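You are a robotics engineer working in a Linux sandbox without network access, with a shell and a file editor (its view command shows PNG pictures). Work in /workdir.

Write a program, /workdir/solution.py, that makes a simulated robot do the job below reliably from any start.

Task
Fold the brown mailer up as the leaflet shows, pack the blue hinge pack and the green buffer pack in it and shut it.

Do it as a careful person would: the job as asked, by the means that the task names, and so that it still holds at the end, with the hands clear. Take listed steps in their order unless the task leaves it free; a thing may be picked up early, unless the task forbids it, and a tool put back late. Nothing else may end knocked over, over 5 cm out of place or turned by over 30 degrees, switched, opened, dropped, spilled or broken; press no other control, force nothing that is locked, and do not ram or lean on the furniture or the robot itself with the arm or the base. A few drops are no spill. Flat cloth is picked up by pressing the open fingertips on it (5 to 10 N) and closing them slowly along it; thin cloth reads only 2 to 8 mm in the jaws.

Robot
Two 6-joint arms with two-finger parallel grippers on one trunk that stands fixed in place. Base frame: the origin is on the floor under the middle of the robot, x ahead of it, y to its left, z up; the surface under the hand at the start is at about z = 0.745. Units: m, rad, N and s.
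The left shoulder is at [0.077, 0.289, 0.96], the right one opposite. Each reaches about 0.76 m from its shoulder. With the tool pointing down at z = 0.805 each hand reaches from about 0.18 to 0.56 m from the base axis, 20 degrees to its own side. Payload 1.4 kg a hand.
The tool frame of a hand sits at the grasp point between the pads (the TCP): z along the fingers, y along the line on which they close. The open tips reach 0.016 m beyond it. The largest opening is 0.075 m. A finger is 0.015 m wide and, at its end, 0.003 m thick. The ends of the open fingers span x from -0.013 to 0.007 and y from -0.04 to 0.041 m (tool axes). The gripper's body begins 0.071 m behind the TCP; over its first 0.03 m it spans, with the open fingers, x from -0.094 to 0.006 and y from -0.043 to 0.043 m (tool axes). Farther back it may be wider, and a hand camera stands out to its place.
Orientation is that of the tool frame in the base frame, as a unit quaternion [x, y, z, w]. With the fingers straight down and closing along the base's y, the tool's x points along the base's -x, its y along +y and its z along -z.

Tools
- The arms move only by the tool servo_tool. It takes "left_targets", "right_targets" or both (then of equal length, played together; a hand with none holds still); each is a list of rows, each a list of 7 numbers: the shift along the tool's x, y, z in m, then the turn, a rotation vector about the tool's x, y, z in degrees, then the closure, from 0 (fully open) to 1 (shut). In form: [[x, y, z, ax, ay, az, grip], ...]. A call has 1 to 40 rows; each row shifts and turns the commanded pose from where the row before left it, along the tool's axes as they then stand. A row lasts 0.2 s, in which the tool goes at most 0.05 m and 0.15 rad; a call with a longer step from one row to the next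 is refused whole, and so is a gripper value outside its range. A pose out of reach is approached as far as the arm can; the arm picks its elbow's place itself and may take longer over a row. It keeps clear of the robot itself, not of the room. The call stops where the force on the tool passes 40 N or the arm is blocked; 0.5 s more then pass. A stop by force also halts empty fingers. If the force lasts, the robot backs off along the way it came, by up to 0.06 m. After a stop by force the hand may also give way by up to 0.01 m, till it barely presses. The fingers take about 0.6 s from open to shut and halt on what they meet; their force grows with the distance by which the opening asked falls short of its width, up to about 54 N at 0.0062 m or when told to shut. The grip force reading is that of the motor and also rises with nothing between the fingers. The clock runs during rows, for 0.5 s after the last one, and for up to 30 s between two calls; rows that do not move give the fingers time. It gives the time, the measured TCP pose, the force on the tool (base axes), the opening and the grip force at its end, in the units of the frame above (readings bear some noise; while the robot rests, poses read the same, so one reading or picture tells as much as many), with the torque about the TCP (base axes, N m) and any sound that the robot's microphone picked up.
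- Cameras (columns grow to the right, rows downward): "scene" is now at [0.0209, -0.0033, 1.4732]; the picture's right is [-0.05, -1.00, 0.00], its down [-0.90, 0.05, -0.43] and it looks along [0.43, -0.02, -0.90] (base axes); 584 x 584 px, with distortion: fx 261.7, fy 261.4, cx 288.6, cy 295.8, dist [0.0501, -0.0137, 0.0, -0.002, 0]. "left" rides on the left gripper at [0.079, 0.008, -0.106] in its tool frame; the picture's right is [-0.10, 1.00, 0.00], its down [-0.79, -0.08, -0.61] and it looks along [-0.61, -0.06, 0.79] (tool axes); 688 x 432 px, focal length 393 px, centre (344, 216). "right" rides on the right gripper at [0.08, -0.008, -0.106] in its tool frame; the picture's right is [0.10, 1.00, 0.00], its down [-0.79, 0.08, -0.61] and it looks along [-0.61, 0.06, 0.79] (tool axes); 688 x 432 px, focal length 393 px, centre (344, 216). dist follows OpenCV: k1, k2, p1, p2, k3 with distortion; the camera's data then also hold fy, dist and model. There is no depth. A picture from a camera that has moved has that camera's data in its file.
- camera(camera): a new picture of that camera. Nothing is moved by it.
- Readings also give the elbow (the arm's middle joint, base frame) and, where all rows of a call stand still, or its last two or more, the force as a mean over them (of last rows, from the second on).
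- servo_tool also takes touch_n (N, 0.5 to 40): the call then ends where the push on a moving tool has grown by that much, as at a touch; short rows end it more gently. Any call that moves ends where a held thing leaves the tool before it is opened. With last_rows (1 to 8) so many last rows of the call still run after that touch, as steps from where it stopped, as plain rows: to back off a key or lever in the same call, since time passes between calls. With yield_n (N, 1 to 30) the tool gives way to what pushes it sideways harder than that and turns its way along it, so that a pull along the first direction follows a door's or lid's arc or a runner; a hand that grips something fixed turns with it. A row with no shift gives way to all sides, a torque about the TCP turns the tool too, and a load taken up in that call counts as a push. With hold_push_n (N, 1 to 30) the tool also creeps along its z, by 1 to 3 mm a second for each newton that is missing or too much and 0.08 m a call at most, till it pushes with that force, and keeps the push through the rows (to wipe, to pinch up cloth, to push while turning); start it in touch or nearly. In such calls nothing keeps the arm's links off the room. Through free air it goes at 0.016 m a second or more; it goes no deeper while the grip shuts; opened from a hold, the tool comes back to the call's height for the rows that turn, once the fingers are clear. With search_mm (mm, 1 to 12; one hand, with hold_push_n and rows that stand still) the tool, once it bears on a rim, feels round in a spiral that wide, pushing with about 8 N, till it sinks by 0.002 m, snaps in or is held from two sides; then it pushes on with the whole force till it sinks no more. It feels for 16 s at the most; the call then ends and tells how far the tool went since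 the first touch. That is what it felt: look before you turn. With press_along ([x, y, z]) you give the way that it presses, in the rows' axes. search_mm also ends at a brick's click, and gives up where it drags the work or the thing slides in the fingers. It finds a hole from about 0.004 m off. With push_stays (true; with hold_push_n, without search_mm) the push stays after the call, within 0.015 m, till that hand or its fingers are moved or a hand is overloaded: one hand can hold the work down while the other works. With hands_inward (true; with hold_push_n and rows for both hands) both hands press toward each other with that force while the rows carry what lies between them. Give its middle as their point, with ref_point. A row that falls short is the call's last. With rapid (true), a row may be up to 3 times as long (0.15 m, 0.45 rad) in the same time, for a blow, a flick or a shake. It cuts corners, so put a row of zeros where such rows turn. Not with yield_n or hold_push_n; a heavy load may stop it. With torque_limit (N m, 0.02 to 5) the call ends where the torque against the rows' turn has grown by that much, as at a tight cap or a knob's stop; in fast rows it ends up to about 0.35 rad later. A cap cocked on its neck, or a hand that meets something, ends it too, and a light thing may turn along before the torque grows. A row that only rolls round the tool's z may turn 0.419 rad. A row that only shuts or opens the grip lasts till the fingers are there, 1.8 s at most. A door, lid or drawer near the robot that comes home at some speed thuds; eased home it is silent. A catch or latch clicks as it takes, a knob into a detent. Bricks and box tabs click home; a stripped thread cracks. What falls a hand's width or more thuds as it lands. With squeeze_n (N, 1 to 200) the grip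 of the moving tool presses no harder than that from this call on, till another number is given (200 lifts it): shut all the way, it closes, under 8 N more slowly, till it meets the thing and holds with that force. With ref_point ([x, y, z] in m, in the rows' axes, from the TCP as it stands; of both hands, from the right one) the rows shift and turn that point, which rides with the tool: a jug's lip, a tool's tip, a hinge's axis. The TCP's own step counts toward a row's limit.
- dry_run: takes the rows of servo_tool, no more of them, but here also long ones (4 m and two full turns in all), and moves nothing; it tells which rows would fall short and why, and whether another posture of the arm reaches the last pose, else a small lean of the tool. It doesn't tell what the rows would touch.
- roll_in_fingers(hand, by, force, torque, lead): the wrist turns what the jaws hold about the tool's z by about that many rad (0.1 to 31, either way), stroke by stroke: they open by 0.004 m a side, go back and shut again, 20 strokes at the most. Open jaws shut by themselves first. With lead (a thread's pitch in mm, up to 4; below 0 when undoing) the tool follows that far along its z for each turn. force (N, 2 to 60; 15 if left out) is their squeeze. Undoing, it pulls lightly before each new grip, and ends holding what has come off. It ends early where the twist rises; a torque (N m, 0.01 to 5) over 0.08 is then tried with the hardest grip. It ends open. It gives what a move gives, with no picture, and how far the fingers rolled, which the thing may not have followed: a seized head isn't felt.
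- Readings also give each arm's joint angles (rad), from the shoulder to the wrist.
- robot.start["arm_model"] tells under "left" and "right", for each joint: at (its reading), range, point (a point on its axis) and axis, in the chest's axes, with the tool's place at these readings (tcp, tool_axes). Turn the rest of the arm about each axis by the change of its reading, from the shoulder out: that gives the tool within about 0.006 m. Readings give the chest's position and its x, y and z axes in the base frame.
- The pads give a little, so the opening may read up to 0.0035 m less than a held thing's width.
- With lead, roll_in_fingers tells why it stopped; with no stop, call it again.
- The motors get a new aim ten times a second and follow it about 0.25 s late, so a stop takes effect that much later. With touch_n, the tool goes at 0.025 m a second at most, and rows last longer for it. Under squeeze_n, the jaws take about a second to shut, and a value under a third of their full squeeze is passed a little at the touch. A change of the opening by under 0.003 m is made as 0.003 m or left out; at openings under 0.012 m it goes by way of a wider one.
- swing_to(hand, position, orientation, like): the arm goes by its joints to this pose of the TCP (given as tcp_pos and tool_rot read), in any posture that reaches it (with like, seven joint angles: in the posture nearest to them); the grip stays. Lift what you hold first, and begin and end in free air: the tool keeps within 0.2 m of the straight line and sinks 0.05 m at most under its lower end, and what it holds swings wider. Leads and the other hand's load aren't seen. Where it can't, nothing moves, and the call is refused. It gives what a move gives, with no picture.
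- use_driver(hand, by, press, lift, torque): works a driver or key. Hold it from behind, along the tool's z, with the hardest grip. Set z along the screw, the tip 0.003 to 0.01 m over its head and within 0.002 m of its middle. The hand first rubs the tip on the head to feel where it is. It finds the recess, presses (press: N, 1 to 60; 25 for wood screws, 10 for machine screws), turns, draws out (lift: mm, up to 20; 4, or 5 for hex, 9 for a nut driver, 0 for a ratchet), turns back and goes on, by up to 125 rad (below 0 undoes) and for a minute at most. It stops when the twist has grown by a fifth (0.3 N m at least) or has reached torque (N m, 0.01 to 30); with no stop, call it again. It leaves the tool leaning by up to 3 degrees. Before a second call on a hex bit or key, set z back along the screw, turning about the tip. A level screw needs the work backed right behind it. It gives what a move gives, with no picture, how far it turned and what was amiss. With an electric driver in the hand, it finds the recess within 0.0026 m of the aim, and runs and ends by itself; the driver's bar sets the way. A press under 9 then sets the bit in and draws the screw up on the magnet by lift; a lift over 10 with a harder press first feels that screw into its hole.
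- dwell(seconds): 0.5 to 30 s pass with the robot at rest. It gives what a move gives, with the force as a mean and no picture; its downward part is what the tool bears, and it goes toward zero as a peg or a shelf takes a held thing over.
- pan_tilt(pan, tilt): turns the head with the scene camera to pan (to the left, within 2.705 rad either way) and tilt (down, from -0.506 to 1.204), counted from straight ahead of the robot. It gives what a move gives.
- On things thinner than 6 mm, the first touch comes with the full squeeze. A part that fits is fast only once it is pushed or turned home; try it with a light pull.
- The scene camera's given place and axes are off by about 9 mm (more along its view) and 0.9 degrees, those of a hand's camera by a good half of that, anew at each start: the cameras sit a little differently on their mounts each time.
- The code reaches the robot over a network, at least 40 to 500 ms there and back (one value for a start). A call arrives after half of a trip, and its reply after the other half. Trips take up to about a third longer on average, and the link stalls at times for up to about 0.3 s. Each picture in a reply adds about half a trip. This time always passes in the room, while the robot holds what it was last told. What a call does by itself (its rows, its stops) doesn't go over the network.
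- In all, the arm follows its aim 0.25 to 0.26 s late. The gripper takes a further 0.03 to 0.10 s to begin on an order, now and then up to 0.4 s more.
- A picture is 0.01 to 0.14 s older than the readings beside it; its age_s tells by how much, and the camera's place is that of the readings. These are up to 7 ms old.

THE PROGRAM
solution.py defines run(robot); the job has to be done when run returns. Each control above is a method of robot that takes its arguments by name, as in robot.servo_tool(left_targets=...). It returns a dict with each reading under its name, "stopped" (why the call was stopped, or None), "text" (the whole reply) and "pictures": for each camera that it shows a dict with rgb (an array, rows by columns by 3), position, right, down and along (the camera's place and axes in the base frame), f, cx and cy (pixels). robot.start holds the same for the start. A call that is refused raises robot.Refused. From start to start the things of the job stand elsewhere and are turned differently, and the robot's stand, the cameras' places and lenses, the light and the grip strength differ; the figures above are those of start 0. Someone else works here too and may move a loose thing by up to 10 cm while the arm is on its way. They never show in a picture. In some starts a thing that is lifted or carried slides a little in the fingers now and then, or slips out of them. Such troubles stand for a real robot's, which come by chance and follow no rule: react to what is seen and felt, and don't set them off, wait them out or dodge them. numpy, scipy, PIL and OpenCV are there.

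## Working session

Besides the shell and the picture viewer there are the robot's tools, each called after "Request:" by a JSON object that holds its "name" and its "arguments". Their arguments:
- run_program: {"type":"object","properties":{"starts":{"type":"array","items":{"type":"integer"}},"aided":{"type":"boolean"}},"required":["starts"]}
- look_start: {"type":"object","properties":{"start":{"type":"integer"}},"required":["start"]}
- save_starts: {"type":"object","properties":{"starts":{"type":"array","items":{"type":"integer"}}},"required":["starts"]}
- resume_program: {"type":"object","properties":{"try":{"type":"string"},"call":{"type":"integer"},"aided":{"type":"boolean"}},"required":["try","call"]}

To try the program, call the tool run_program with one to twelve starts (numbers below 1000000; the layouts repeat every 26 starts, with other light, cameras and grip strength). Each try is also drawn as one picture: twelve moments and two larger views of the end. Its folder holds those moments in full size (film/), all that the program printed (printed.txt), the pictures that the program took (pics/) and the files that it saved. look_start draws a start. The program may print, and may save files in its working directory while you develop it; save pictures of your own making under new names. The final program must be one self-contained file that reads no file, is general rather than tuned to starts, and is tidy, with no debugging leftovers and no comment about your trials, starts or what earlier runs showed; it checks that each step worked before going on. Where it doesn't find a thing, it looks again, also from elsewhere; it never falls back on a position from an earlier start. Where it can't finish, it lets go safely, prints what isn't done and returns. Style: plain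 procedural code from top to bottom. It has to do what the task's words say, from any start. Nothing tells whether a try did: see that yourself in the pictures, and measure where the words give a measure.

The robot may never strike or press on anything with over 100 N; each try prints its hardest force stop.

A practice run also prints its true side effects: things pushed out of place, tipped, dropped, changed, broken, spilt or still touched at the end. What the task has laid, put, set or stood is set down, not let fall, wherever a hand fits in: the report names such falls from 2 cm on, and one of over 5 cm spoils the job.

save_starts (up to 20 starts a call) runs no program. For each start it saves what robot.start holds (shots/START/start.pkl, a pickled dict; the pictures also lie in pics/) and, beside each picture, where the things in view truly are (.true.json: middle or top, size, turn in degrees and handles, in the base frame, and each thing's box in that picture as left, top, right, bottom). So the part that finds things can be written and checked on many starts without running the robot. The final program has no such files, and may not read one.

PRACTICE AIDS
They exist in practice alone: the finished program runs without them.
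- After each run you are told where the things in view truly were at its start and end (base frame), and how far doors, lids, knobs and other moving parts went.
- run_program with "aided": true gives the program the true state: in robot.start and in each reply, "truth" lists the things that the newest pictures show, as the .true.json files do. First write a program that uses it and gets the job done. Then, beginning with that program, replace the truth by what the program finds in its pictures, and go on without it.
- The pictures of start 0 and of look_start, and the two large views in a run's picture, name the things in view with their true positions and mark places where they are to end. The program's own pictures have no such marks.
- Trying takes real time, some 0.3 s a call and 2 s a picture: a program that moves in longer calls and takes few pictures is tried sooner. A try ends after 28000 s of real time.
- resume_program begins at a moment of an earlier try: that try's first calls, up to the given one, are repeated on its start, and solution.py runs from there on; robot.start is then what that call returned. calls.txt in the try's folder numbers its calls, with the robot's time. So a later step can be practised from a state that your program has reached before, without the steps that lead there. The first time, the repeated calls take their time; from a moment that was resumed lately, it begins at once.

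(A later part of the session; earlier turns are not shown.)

```bash
cd /workdir; ls; ls dev; wc -l dev/*.py; cat dev/lib2.py
```

```text
dev
pics
runs
shots
solution.py
start0
build.py
cal.py
cal0.py
cal1.py
cal2.py
cal3.py
chk.py
e1.py
e10.py
e11.py
e12.py
e13.py
e14.py
e2.py
e3.py
e4.py
e5.py
e6.py
e7.py
e8.py
e9.py
fit0.py
hist.py
kin.py
l.sh
lib0.py
lib1.py
lib2.py
logs.sh
mont.py
off.py
plan.py
rect.py
reh.py
show.sh
st.py
vis.py
viz.py
   12 dev/build.py
   45 dev/cal.py
   29 dev/cal0.py
   35 dev/cal1.py
   26 dev/cal2.py
    8 dev/cal3.py
   52 dev/chk.py
   24 dev/e1.py
    4 dev/e10.py
    9 dev/e11.py
    6 dev/e12.py
    3 dev/e13.py
    3 dev/e14.py
   13 dev/e2.py
   13 dev/e3.py
   27 dev/e4.py
   29 dev/e5.py
   38 dev/e6.py
   21 dev/e7.py
   33 dev/e8.py
   28 dev/e9.py
   64 dev/fit0.py
    5 dev/hist.py
   33 dev/kin.py
   60 dev/lib0.py
  107 dev/lib1.py
  149 dev/lib2.py
   23 dev/mont.py
   19 dev/off.py
   41 dev/plan.py
   15 dev/rect.py
   22 dev/reh.py
  129 dev/st.py
  121 dev/vis.py
   52 dev/viz.py
 1298 total
import numpy as np, cv2, pickle
from types import SimpleNamespace
from scipy.spatial.transform import Rotation as Rot
np.set_printoptions(precision=1,suppress=True,linewidth=200)
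QMID=np.array([0.7,0.9,1.5,0.8,1.5,0.3]); LAG=np.radians([0.36,0.75,0.48,0.35,0.37,0.33]); SAG=np.radians([0,0.1,0.03,0,0,0]); PLAY=np.radians([0.15,0,0,0,0,0])
KQ=np.array([80,80,80,10,10,10.])
HANDS=('left','right'); SIDE={'left':1,'right':-1}; OTHER={'left':'right','right':'left'}; IDX=[0,1,3,4,5,6]; TIP=0.016
S=SimpleNamespace()
def rotv(v): return cv2.Rodrigues(np.asarray(v,float))[0]
def logr(R): return Rot.from_matrix(R).as_rotvec()
def rx(a): return rotv([np.radians(a),0,0])
def ry(a): return rotv([0,np.radians(a),0])
def rz(a): return rotv([0,0,np.radians(a)])
def sin(a): return np.sin(np.radians(a))
def cos(a): return np.cos(np.radians(a))
def V(*a): return np.array(a,float)
DOWN=np.diag([-1.,1,-1])
def att(az,lean,turn=0):
    """Tool turned by `turn` about the vertical, then leant so that it points towards azimuth az."""
    return rz(az)@ry(-lean)@rz(turn-az)@DOWN
MIR=np.diag([1.,-1,1])
def fk(h,q,pts=False):
    m=S.arm[h]; R=np.eye(3); t=S.chest.copy(); P=[];A=[]
    for a,p,d in zip(m.axis,m.point,q-m.at):
        P.append(R@p+t);A.append(R@a); r=rotv(a*d); t=R@(p-r@p)+t; R=R@r
    Rt=R@m.R; pos=R@m.tcp+t+TIP*Rt[:,2]; A=np.array(A)
    if pts: return np.array(P),A
    return pos,Rt,np.vstack([np.cross(A,pos-np.array(P)).T,A.T])
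def ik(h,p,R,q,o=0):
    L=S.arm[h].lim+np.c_[o*np.ones(6)]; q=np.clip(q,L[:,0],L[:,1])
    for it in range(40):
        pp,RR,J=fk(h,q); e=np.r_[p-pp,0.04*logr(R@RR.T)]; J[3:]*=0.04
        for _ in range(3):
            d=np.linalg.solve(J.T@J+2e-5*np.eye(6),J.T@e); J[:,((q<=L[:,0])&(d<0))|((q>=L[:,1])&(d>0))]=0
        q=np.clip(q+d*min(1,0.2/(np.abs(d).max()+1e-12)),L[:,0],L[:,1])
        if np.abs(d).max()<1e-4: break
    return q,(np.linalg.norm(e[:3])*1e3,np.degrees(np.linalg.norm(e[3:]))/0.04)
def setup(robot,model,chest=(0,0,0.96)):
    S.robot=robot; S.chest=np.array(chest,float); S.arm={}
    for h in HANDS:
        m=model[h]; ax=np.array(m['axis'])[IDX]
        S.arm[h]=SimpleNamespace(axis=ax/np.linalg.norm(ax,axis=1)[:,None],point=np.array(m['point'])[IDX],at=np.array(m['at'])[IDX],
            tcp=np.array(m['tcp']),R=Rot.from_matrix(np.array(m['tool_axes']).T).as_matrix(),lim=np.array(m['range'])[IDX]+[0.03,-0.03],off=np.zeros(6),slope=np.zeros(6),way=np.zeros(6),dz=0)
    S.org=np.zeros(3); S.Rb=np.eye(3); S.shots=[]; S.verbose=True; S.hist=[]; S.ang={}
def joints(h): return np.array(S.r[h+'_joint angles'])[IDX]
def sync(h):
    a=S.arm[h]; a.q=joints(h); a.qc=a.q.copy(); a.cmd=fk(h,a.q)[:2]; a.way*=0; a.aim=where(h); a.F=np.zeros(3)
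def init(robot,model=None):
    setup(robot,model or robot.start['arm_model']); S.r=robot.start
    for h in HANDS: sync(h); S.arm[h].grip=float(np.clip(1-S.r[h+'_opening']/0.075,0,1))
def tip_of(h,q):
    a=S.arm[h]; p,R,_=fk(h,q+a.off+a.slope*(q-QMID)); return S.Rb.T@(p-S.org)*1e3-[0,0,a.dz],S.Rb.T@R
def where(h): return tip_of(h,joints(h)-PLAY*S.arm[h].way)
def rebase():
    for h in HANDS: S.arm[h].aim=tip_of(h,S.arm[h].q)
def solve(h,p,R,q):
    a=S.arm[h]
    o=a.off+a.slope*(q-QMID); q,e=ik(h,S.org+S.Rb@(p+[0,0,a.dz])*1e-3,S.Rb@R,q+o,o); return q-a.off-a.slope*(q-o-QMID),e
def W(p=None,R=None,g=None,F=(0,0,0)): return (p,R,g,np.array(F,float))
def M(h,w):
    """A waypoint written for the left hand, mirrored for the right."""
    if h=='left': return w
    if isinstance(w,list): return [M(h,x) for x in w]
    p,R,g,F=w
    return (None if p is None else MIR@np.array(p,float),None if R is None else MIR@R@MIR,g,MIR@F)
def go(h,way,**kw): return move(**{h:M(h,way)},**kw)
def move(v=22,w=5,tag='',**kw):
    way={h:kw.pop(h) for h in HANDS if h in kw}
    way={h:(x if isinstance(x,list) else [x]) for h,x in way.items()}
    rows={h:[] for h in way}
    for k in range(max(len(x) for x in way.values())):
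        tg={}
        for h in way:
            a=S.arm[h]; t=way[h][min(k,len(way[h])-1)]
            tg[h]=(a.aim[0] if t[0] is None else np.array(t[0],float),a.aim[1] if t[1] is None else t[1],a.grip if t[2] is None else t[2],t[3])
        n=max(1,*[int(np.ceil(max(np.linalg.norm(tg[h][0]-S.arm[h].aim[0])/v,np.linalg.norm(tg[h][3]-S.arm[h].F)/(v*0.6 if v>25 else 4),np.degrees(np.linalg.norm(logr(S.arm[h].aim[1].T@tg[h][1])))/w))) for h in way])
        for h in way:
            a=S.arm[h]; p0,R0=a.aim; dr=logr(R0.T@tg[h][1])
            for i in range(1,n+1):
                p=p0+(tg[h][0]-p0)*i/n; F=a.F+(tg[h][3]-a.F)*i/n; g=a.grip+(tg[h][2]-a.grip)*i/n
                a.q,e=solve(h,p,R0@rotv(dr*i/n),a.q)
                if (e[0]>2 or e[1]>2) and i==n: print('  IK short',tag,h,k,p,np.array(e),np.degrees(a.q))
                qc=a.q+fk(h,a.q)[2][:3].T@(S.Rb@F)/KQ
                a.way=np.clip(a.way+(qc-a.qc)/np.radians(0.15),-1,1); a.qc=qc
                p,R,_=fk(h,qc+LAG*a.way-SAG); cp,cR=a.cmd
                rows[h].append([float(x) for x in np.r_[cR.T@(p-TIP*R[:,2]-cp+TIP*cR[:,2]),np.degrees(logr(cR.T@R)),np.clip(g,0,1)]]); a.cmd=(p,R)
            a.aim=tg[h][:2]; a.grip=tg[h][2]; a.F=tg[h][3]
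    N=len(next(iter(rows.values())))
    for i in range(0,N,40):
        S.r=S.robot.servo_tool(**{h+'_targets':rows[h][i:i+40] for h in rows},**kw)
        noise()
        if S.r['stopped']:
            print('  STOP',S.r['stopped'])
            for h in way: sync(h)
            break
    record(tag)
    if S.verbose or tag:
        for h in way:
            p,R=where(h); a=S.arm[h]
            print('#%d %s t=%.0f %s at'%(len(S.hist)-1,tag,S.r['time_s'],h[0]),p,'err',p-a.aim[0],'%.1f'%np.degrees(np.linalg.norm(logr(R@a.aim[1].T))),'F',S.r[h+'_ft_force'],'op %.1f'%(S.r[h+'_opening']*1e3))
        state()
    return S.r
def dwell(s):
    S.r=S.robot.dwell(seconds=s); noise(); record('dwell')
# ---- development aids
def noise():
    extra=[l for l in S.r['text'].split('\n') if l and not l.startswith(('time_s','left_','right_','left joints','right joints','chest','head pan','stopped'))]
    if extra: print('  TEXT',extra)
def record(tag):
    T=truth() if 'truth' in S.r else {}
    for n in T:
        if 'now' in T[n]: S.ang[ABBR.get(n,n)]=T[n]['now']
    S.seen=[ABBR.get(n,n) for n in T]
    if 'brown mailer' in T:
        S.box=S.raw=(np.array(T['brown mailer']['centre']),T['brown mailer']['yaw']+90,T['brown mailer']['tilt'])
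        if hasattr(S,'true0'): b=S.blank; S.box=(S.raw[0]-S.true0[0]+V(b['x'],b['y'],b['z'])/1e3,S.raw[1]-S.true0[1]+b['yaw'],S.raw[2])
    S.hist.append(dict(tag=tag,t=S.r['time_s'],arm={h:pickle.dumps(vars(S.arm[h])) for h in HANDS},extra=pickle.dumps({k:getattr(S,k) for k in ('blank','scene','true0','box','raw','m') if hasattr(S,k)}),aim={h:S.arm[h].aim[0] for h in HANDS},F={h:S.r[h+'_ft_force'] for h in HANDS},ang=dict(S.ang),box=getattr(S,'box',None),org=S.org.copy(),Rb=S.Rb.copy(),hand={h:(where(h),S.r[h+'_opening']*1e3,fk(h,joints(h)+S.arm[h].off,True)) for h in HANDS}))
def shot(cam,tag=''):
    r=S.robot.camera(camera=cam); p=dict(r['pictures'][cam]); p['cam']=cam; p['tag']=tag
    p['read']={k:v for k,v in S.r.items() if k not in('pictures','text','truth','arm_model')}
    p['truth']=r.get('truth'); S.shots.append(p)
    if 'truth' in r: S.r['truth']=r['truth']
    record('shot'); p['hist']=S.hist[-1]
    return p
def save(): pickle.dump(dict(shots=S.shots,start=dict(S.robot.start),hist=S.hist),open('shots.pkl','wb'))
def truth(r=None):
    t=(r or S.r)['truth']
    return {x['name'].replace('brown mailer ',''):x for x in (t['things'] if isinstance(t,dict) else t)}
ABBR={'front wall':'F','back wall':'B','lid':'Lid','tuck flap':'Tuck','left front ear':'lfe','right front ear':'rfe','left back ear':'lbe','right back ear':'rbe','left outer wall':'lO','left wall top':'lT','left inner wall':'lI','right outer wall':'rO','right wall top':'rT','right inner wall':'rI','left lid wing':'lW','right lid wing':'rW'}
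def state():
    if not hasattr(S,'box'): return
    s='box %s yaw %.1f tilt %s '%(S.Rb.T@(S.box[0]-S.org)*1e3,S.box[1]-np.degrees(logr(S.Rb)[2]),S.box[2])
    print('     >>',s+' '.join('%s%s=%.0f'%(n,'' if n in S.seen else '?',a) for n,a in sorted(S.ang.items()) if abs(a)>0.7))
def locate():
    S.org=np.r_[S.box[0][:2],S.org[2]]; S.Rb=rz(S.box[1]); rebase()
def cal2():
    S.arm['left'].off=np.radians([-0.1, -0.32, 0.73, -0.54, 0.84, 3.7]); S.arm['left'].slope=np.radians([-0.16, -0.53, -0.61, -0.84, -0.1, -0.03])
    S.arm['right'].off=np.radians([0.8, -2.13, 2.9, -3.06, 0.67, 1.95]); S.arm['right'].slope=np.radians([0.76, -0.48, -1.38, -1.31, -0.11, -0.1]); S.arm['right'].dz=3
    S.org=np.array([0.375,-0.025,0.745]); rebase()
_log=open('log.txt','w')
def print(*a):
    _log.write(' '.join(str(x) for x in a)+'\n'); _log.flush()
def resume(robot):
    init(robot,MODEL); H=pickle.loads(RESUME); assert abs(H['t']-robot.start['time_s'])<0.5,(H['t'],robot.start['time_s'])
    for h in HANDS: vars(S.arm[h]).update(pickle.loads(H['arm'][h]))
    vars(S).update(pickle.loads(H['extra'])); S.org,S.Rb,S.ang=H['org'],H['Rb'],H['ang']; S.verbose=False; record('resume'); state()
def run(robot):
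    try: main(robot)
    finally: save()
```

```bash
cd /workdir; cat dev/st.py; cat dev/e12.py; cat dev/e14.py
```

```text
def wh(h): p=where(h)[0]; return p*[1,SIDE[h],1]
def whR(h): R=where(h)[1]; return R if h=='left' else MIR@R@MIR
def reach(h,way,**kw): go(h,way,**kw)
def stow(h):
    move(**{h:park(h)}); a=S.arm[h]; p,R=where(h); p0,R0=tip_of(h,a.q); e=np.linalg.norm(p-p0),np.degrees(np.linalg.norm(logr(R@R0.T)))
    if e[0]>3 or e[1]>1:
        print('  RESYNC',h,np.array(e)); a.q=joints(h); a.cmd=fk(h,a.q+LAG*a.way-SAG)[:2]; a.aim=where(h); move(**{h:park(h)})
def hold(h,x,y,R=att(-90,30),F=14,g=1):
    reach(h,[W((x,y,130),R,g),W((x,y,14))]); go(h,[W((x,y,3)),W((x,y,3),F=(0,0,-F))],v=4)
def unhold(h):
    p=wh(h); go(h,[W(p),W(p+[0,10,130])]); stow(h)
def slot(sx,th,al,be,r,s,g=None,F=(0,0,0)):
    rho=V(sx*cos(th),0,sin(th)); u=V(0,1,0)*cos(al)+V(-sx*sin(th),0,cos(th))*sin(al); z=-(u*cos(be)+rho*sin(be)); x=u*sin(be)-rho*cos(be)
    return W(V(sx*66.5,105,1.5)+rho*r+u*s,np.column_stack([x,np.cross(z,x),z]),g,F)
def flick(h,edge,az,r,turn=0,lean=20,over=25,rise=45):
    """edge: a point on the free edge; az: the way to the hinge. Returns P(d,z), the waypoint position for the working finger d mm in from the edge."""
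    R=att(az,lean,turn); d=V(cos(az),sin(az),0); f=R[:,1]*37.5*np.sign(R[:,1]@d); P=lambda s,z:V(*edge,z)+d*s+f
    reach(h,[W(P(-4,max(50,wh(h)[2]-40)),R,0),W(P(-4,12))]); go(h,[W(P(-4,1)),W(P(-4,1),F=(0,0,-2.5))],v=4)
    z0=(wh(h)-f)[2]
    go(h,[W(P(-2,z0),F=(0,0,-2)),W(P(over,z0),F=(0,0,-1.5))],v=4); dwell(1)
    go(h,W(P(r-(r-over)*cos(rise),z0+r*sin(rise))),v=100,rapid=True); dwell(0.5)
    print('flick',h,edge,'z0 %.1f'%z0,'err',(where(h)[0]-S.arm[h].aim[0])); state()
    return P,z0
def dry(h,way):
    a=S.arm[h]; q=a.q; cp,cR=a.cmd; rows=[]
    for p,R,g,_ in M(h,way):
        q,e=solve(h,np.array(p,float),R,q); p,R,_=fk(h,q)
        rows.append([float(x) for x in np.r_[cR.T@(p-TIP*R[:,2]-cp+TIP*cR[:,2]),np.degrees(logr(cR.T@R)),g]]); cp,cR=p,R
    r=S.robot.dry_run(**{h+'_targets':rows}); return r['text'].replace('\n',' | '),np.round(e)
def two(way,**kw): return move(left=way,right=M('right',way),**kw)
def shift(dx,dy=0,yaw=0): S.org=S.org+S.Rb@V(dx,dy,0)/1e3; S.Rb=S.Rb@rz(yaw); rebase()
def carried(w,k,dx,yaw): return W(rz(k*yaw)@w[0]+[k*dx,0,0],rz(k*yaw)@w[1])
LOW=np.array([(96,y,z) for y in (-20,20) for z in (-116,-146)]+[(x,y,-83) for x in (6,-94) for y in (-45,45)])
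def ear_pose(th,al,dx=0,gap=10):
    p,R,_,_=slot(1,th,al,20,45,38); return W(p+[dx,0,max(0,gap-(LOW@R.T+p)[:,2].min())],R)
def back_wall(h,top=148):
    o=OTHER[h]; n=h[0]+'be'; hold(o,20,30)
    for k in range(5):
        locate(); P,z0=flick(h,(95,165),-90,60)
        if S.ang[n]>25: break
        go(h,[W(P(-15,45)),W(P(-15,70))])
    go(h,[W(P(60-50*cos(a)+(3 if a>50 else 0),2+50*sin(a))) for a in (50,65,80)]); dwell(1)
    go(h,[W(P(60-50*cos(a),2+50*sin(a))) for a in (60,45)]+[W(P(-10,50)),W(P(-15,80))],tag='ear free'); unhold(o)
    al=35; dx=320-S.org[0]*1e3
    if dx<-20:
        go(h,[slot(1,0,al,0,42,85,0.62),slot(1,0,al,0,42,38)]); go(h,W(g=1),tag='pinch')
        go(h,W(S.arm[h].aim[0]*[1,SIDE[h],1]+[dx,0,0]),v=12,tag='drag'); go(h,W(g=0.62)); shift(dx); state(); locate()
    else: go(h,slot(1,0,al,20,45,85,0.62))
    go(h,slot(1,0,al,20,45,38),tag='in'); go(h,W(g=1),tag='pinch'); dx=420-S.org[0]*1e3
    go(h,[ear_pose(*t) for t in ((20,33,0),(45,25,0,20),(70,15,0,25),(90,5,dx/3,25),(110,0,dx*2/3,20),(130,-8,dx,22),(top,-18,dx,22))],v=10,w=4,tag='top'); shift(dx)
    dwell(28); state()
    go(h,[ear_pose(130,-8,0,22),ear_pose(110,0,0,20),ear_pose(90,5,0,20),ear_pose(75,12,0,15),ear_pose(58,20,0,10)],v=10,w=4,tag='tilted')
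def wall(th,be,r,y,g=None,F=(0,0,0),d=(0,0,0)):
    p,R,g,F=slot(-1,th,0,be,r,y-105,g,F); return W(p+d,R,g,F)
def front_wall(h):
    o=OTHER[h]; shot('scene'); locate(); el=47; y=-30; r=34
    reach(h,[wall(el,90,r,y,0,d=(-45,0,110)),wall(el,90,r,y,d=(-45,0,12))]); go(h,wall(el,90,r,y,d=(0,0,8)),v=8,tag='around')
    go(h,W(g=1),tag='closed'); shot('scene')
    go(o,ear_pose(74,16,0,6),v=10,w=3,tag='lowered')
    p,Ro=S.arm[o].aim; go(o,W(g=0.7)); move(**{o:W(p-Ro[:,2]*70+[0,0,10])},tag='out'); stow(o)
    r=30; dx=408-S.org[0]*1e3; yaw=-np.degrees(logr(S.Rb)[2]); go(h,[carried(wall(a,90,r,y,d=(0,0,2)),k,dx,yaw*SIDE[h]) for a,k in ((60,0),(75,.3),(90,.7),(105,1))],v=10,w=4,tag='top'); shift(dx,0,yaw)
    go(h,[wall(a,90,r,y) for a in (85,58)],v=10,w=4,tag='back'); go(h,W(g=0.7)); go(h,wall(58,90,120,y)); state()
def press_front(h,top=146):
    o=OTHER[h]; hold(o,0,205,F=22); R=att(0,20,-90); y=-40
    P=lambda a,r=50,F=0:W(V(-66.5-r*cos(a)-4.5*sin(a),y,1.5+r*sin(a)-4.5*cos(a)),R,1,V(sin(a),0,cos(a))*F)
    reach(h,[W((-135,y,100),R,1),W((-130,y,45))]); go(h,[P(a,F=a/45) for a in (30,45,60,80,100,120,135,top)],v=10,tag='pressed'); dwell(10); state()
    go(h,[P(130),P(110,55),P(80,60),W((-100,y,120))]); stow(h); unhold(o); shot('scene'); state()
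def ear_push(sx,th,al,s=45,r=14,d=4.5):
    p=slot(sx,th,al,0,r,s)[0]; out=V(0,1,0)*sin(al)-V(-sx*sin(th),0,cos(th))*cos(al); k=np.interp(al,(50,110),(0,1))
    return W(p+d*out,att(-85+10*k,50,-20-25*k) if sx<0 else att(-90+30*k,50,45*k),1)
BRACE=att(-90,30,-90)
def brace(h): hold(h,0,42,BRACE,g=0.3)
def ear(h,sx,top=135,wait=3):
    th=S.ang['B' if sx>0 else 'F']; n=h[0]+('be' if sx>0 else 'fe')
    p,R,_,_=ear_push(sx,th,-20,56,18); reach(h,[W(p+[0,70,90],R,1),W(p+[0,35,10]),W(p)])
    go(h,[ear_push(sx,th,a,s,r) for a,s,r in ((0,50,16),(20,47,14),(40,45,14),(60,45,14),(80,45,14),(100,45,14),(120,45,16),(top,45,18))],v=12,tag='ear'); dwell(wait)
    go(h,[ear_push(sx,th,a,45,r) for a,r in ((120,16),(95,14),(65,14))]+[W(ear_push(sx,th,65)[0]+[0,50,40])],v=15)
    go(h,W(wh(h)+[0,20,60]),tag='free')
def ears(h):
    o=OTHER[h]; brace(o); ear(h,-1); ear(h,1); stow(h); unhold(o); shot('scene'); state()
def along(y,z,lean,gap,pitch=28,x=-14): return W(V(x,y,z),rx(-lean)@att(0,pitch),max(0,1-gap/75))
def jaws(inner,outer,**kw):
    """The pose that has the two fingertips at these (y, z)."""
    a,b=V(*inner),V(*outer); d=b-a
    return along(*(a+b)/2,-np.degrees(np.arctan2(d[1],d[0])),np.linalg.norm(d),**kw)
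def trail(y,z,lean,gap=75,**kw): return along(y-gap/2*cos(lean),z+gap/2*sin(lean),lean,gap,**kw)
def lead(y,z,lean,gap=75,**kw): return along(y+gap/2*cos(lean),z-gap/2*sin(lean),lean,gap,**kw)
def clamp(h):
    R=att(-90,50,90); reach(h,[W((0,200,170),att(-90,20,45),0),W((0,92,100),R)]); go(h,[W((0,92,76)),W((0,92,73),F=(0,0,-5))],v=4,tag='on ears')
    go(h,[W((0,92,72),F=(0,0,-12)),W((0,92,68),g=0.68,F=(0,0,-20))],v=0.7,tag='clamped')
def unclamp(h):
    p=wh(h); go(h,[W(p),W(p+[0,10,40]),W((0,200,170),att(-90,20,45))]); stow(h)
def lift_chain(h):
    for k in range(5):
        P,z0=flick(h,(0,248),-90,110,rise=32)
        go(h,[trail(190,80,20,pitch=5),trail(160,98,25,pitch=15),trail(135,105,30,pitch=20)],tag='bent'); dwell(2)
        go(h,[trail(190,112,30,pitch=15),trail(275,112,35,pitch=10),along(255,92,45,60,10),along(205,50,48,60,10)],tag='around'); go(h,W(g=1),tag='pinch')
        if S.r[h+'_opening']>0.001: break
        go(h,[W(g=0.3),along(255,92,45,60,10)])
    go(h,[along(108+105*cos(a),1.5+105*sin(a),l,0,p) for a,l,p in ((35,42,12),(50,30,20),(70,14,25),(93,-6,25))],v=14,tag='raised'); dwell(5)
    go(h,[along(108+105*cos(a),1.5+105*sin(a),l,0,p) for a,l,p in ((75,10,25),(55,28,20))],v=14); go(h,W(g=0.5))
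    go(h,[along(205,145,28,37,10),lead(250,125,45,0),lead(250,70,55,0)],tag='clear')
def on_chain(O,d,s=37): return 108+68*cos(O)+s*cos(O+d)+3*sin(O+d),1.5+68*sin(O)+s*sin(O+d)-3*cos(O+d)
def roll_up(h):
    go(h,[lead(270,50,52,0),lead(262,18,52,0),lead(235,25,54,0),lead(*on_chain(20,15),56,0)],tag='under')
    go(h,[lead(*on_chain(40,20),58,20),lead(*on_chain(60,22),60,45),lead(*on_chain(80,25),62,62),jaws((86,99),(116,45)),jaws((70,82),(111,42)),jaws((67,72),(111,39))],v=10,w=4,tag='level')
def tip_on(f,s): return 101-s*cos(f)-1.5*sin(f),69.5-s*sin(f)+1.5*cos(f)
def down(w,f): return w[:3]+(V(0,0,-f),)
def crease_top(h):
    go(h,[jaws((66,62),(111,36)),jaws((68,52),(111,32))],v=10,w=4,tag='roll')
    go(h,[jaws((76,66),(112,28)),lead(84,66,60,56),down(lead(84,60,60,56),8),down(lead(84,60,60,56),22)],v=6,w=3,tag='press'); dwell(10); state()
    go(h,lead(80,62,55,54),v=6,tag='eased')
def roll_down(h):
    go(h,[jaws(tip_on(25,45),(111,25)),jaws(tip_on(30,56),(111,20)),jaws(tip_on(45,56),(111,18)),jaws(tip_on(60,56),(111,15)),jaws(tip_on(72,56),(111,14))],v=8,w=3,tag='roll')
    for w in [jaws(tip_on(80,56),(109.5,12)),along(103,14,0,10)]: go(h,w,v=8,w=3,tag='roll')
    go(h,W(g=1),tag='pinch'); go(h,along(104.5,14,-6,0),v=4,w=2,tag='upright')
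    go(h,W(g=0.6),tag='open'); go(h,W(wh(h)+[-10,0,100]))
def seat(h):
    go(h,[W((0,103,130),att(0,22,-90),1),W((0,103,85))]); go(h,[W((0,103,73)),W((0,103,72),F=(0,0,-22))],v=4,tag='seat'); dwell(2); go(h,[W((0,103,72)),W((0,103,130))],tag='up')
def grip_wall(h):
    reach(h,[along(104.5,130,0,30),along(104.5,45,0,30)]); go(h,W(g=1),tag='wall'); go(h,down(along(104.5,45,0,0),14),v=4,tag='held')
def free_wall(h):
    p=wh(h); go(h,W(p)); go(h,W(g=0.6)); go(h,W(p+[-20,0,100])); stow(h)
def lift_chain(h):
    for k in range(5):
        P,z0=flick(h,(0,248),-90,110,rise=32)
        go(h,[trail(180,70,20,pitch=0,x=0),trail(150,95,25,pitch=15),trail(130,105,30,pitch=20)],tag='bent'); dwell(2)
        go(h,[trail(190,112,30,pitch=15),trail(275,112,35,pitch=10)],tag='around'); shot('scene'); state(); c=h[0]
        if 2*S.ang[c+'O']+S.ang[c+'T']>25: break
def main(robot):
    init(robot); calibrated(); move(left=park('left'),right=park('right'))
    h='left' if S.org[1]<0 else 'right'; o=OTHER[h]
    back_wall(h); front_wall(o); locate(); press_front(o)
    locate(); ears('left'); locate(); ears('right'); locate()
    brace('right'); lift_chain('left'); roll_chain('left'); shot('scene'); go('left',W(g=0.6),tag='open'); go('left',W(wh('left')+[-40,0,90]),tag='up'); move(left=park('left')); shot('scene'); state()
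def main(robot):
    resume(robot); h='right'; o='left'; shot('scene'); locate(); grip_wall(o); shot('scene'); locate()
    lift_chain(h); roll_up(h); crease_top(h); roll_down(h); stow(h); free_wall(o); shot('scene'); locate(); seat(h); stow(h); shot('scene'); state()
```

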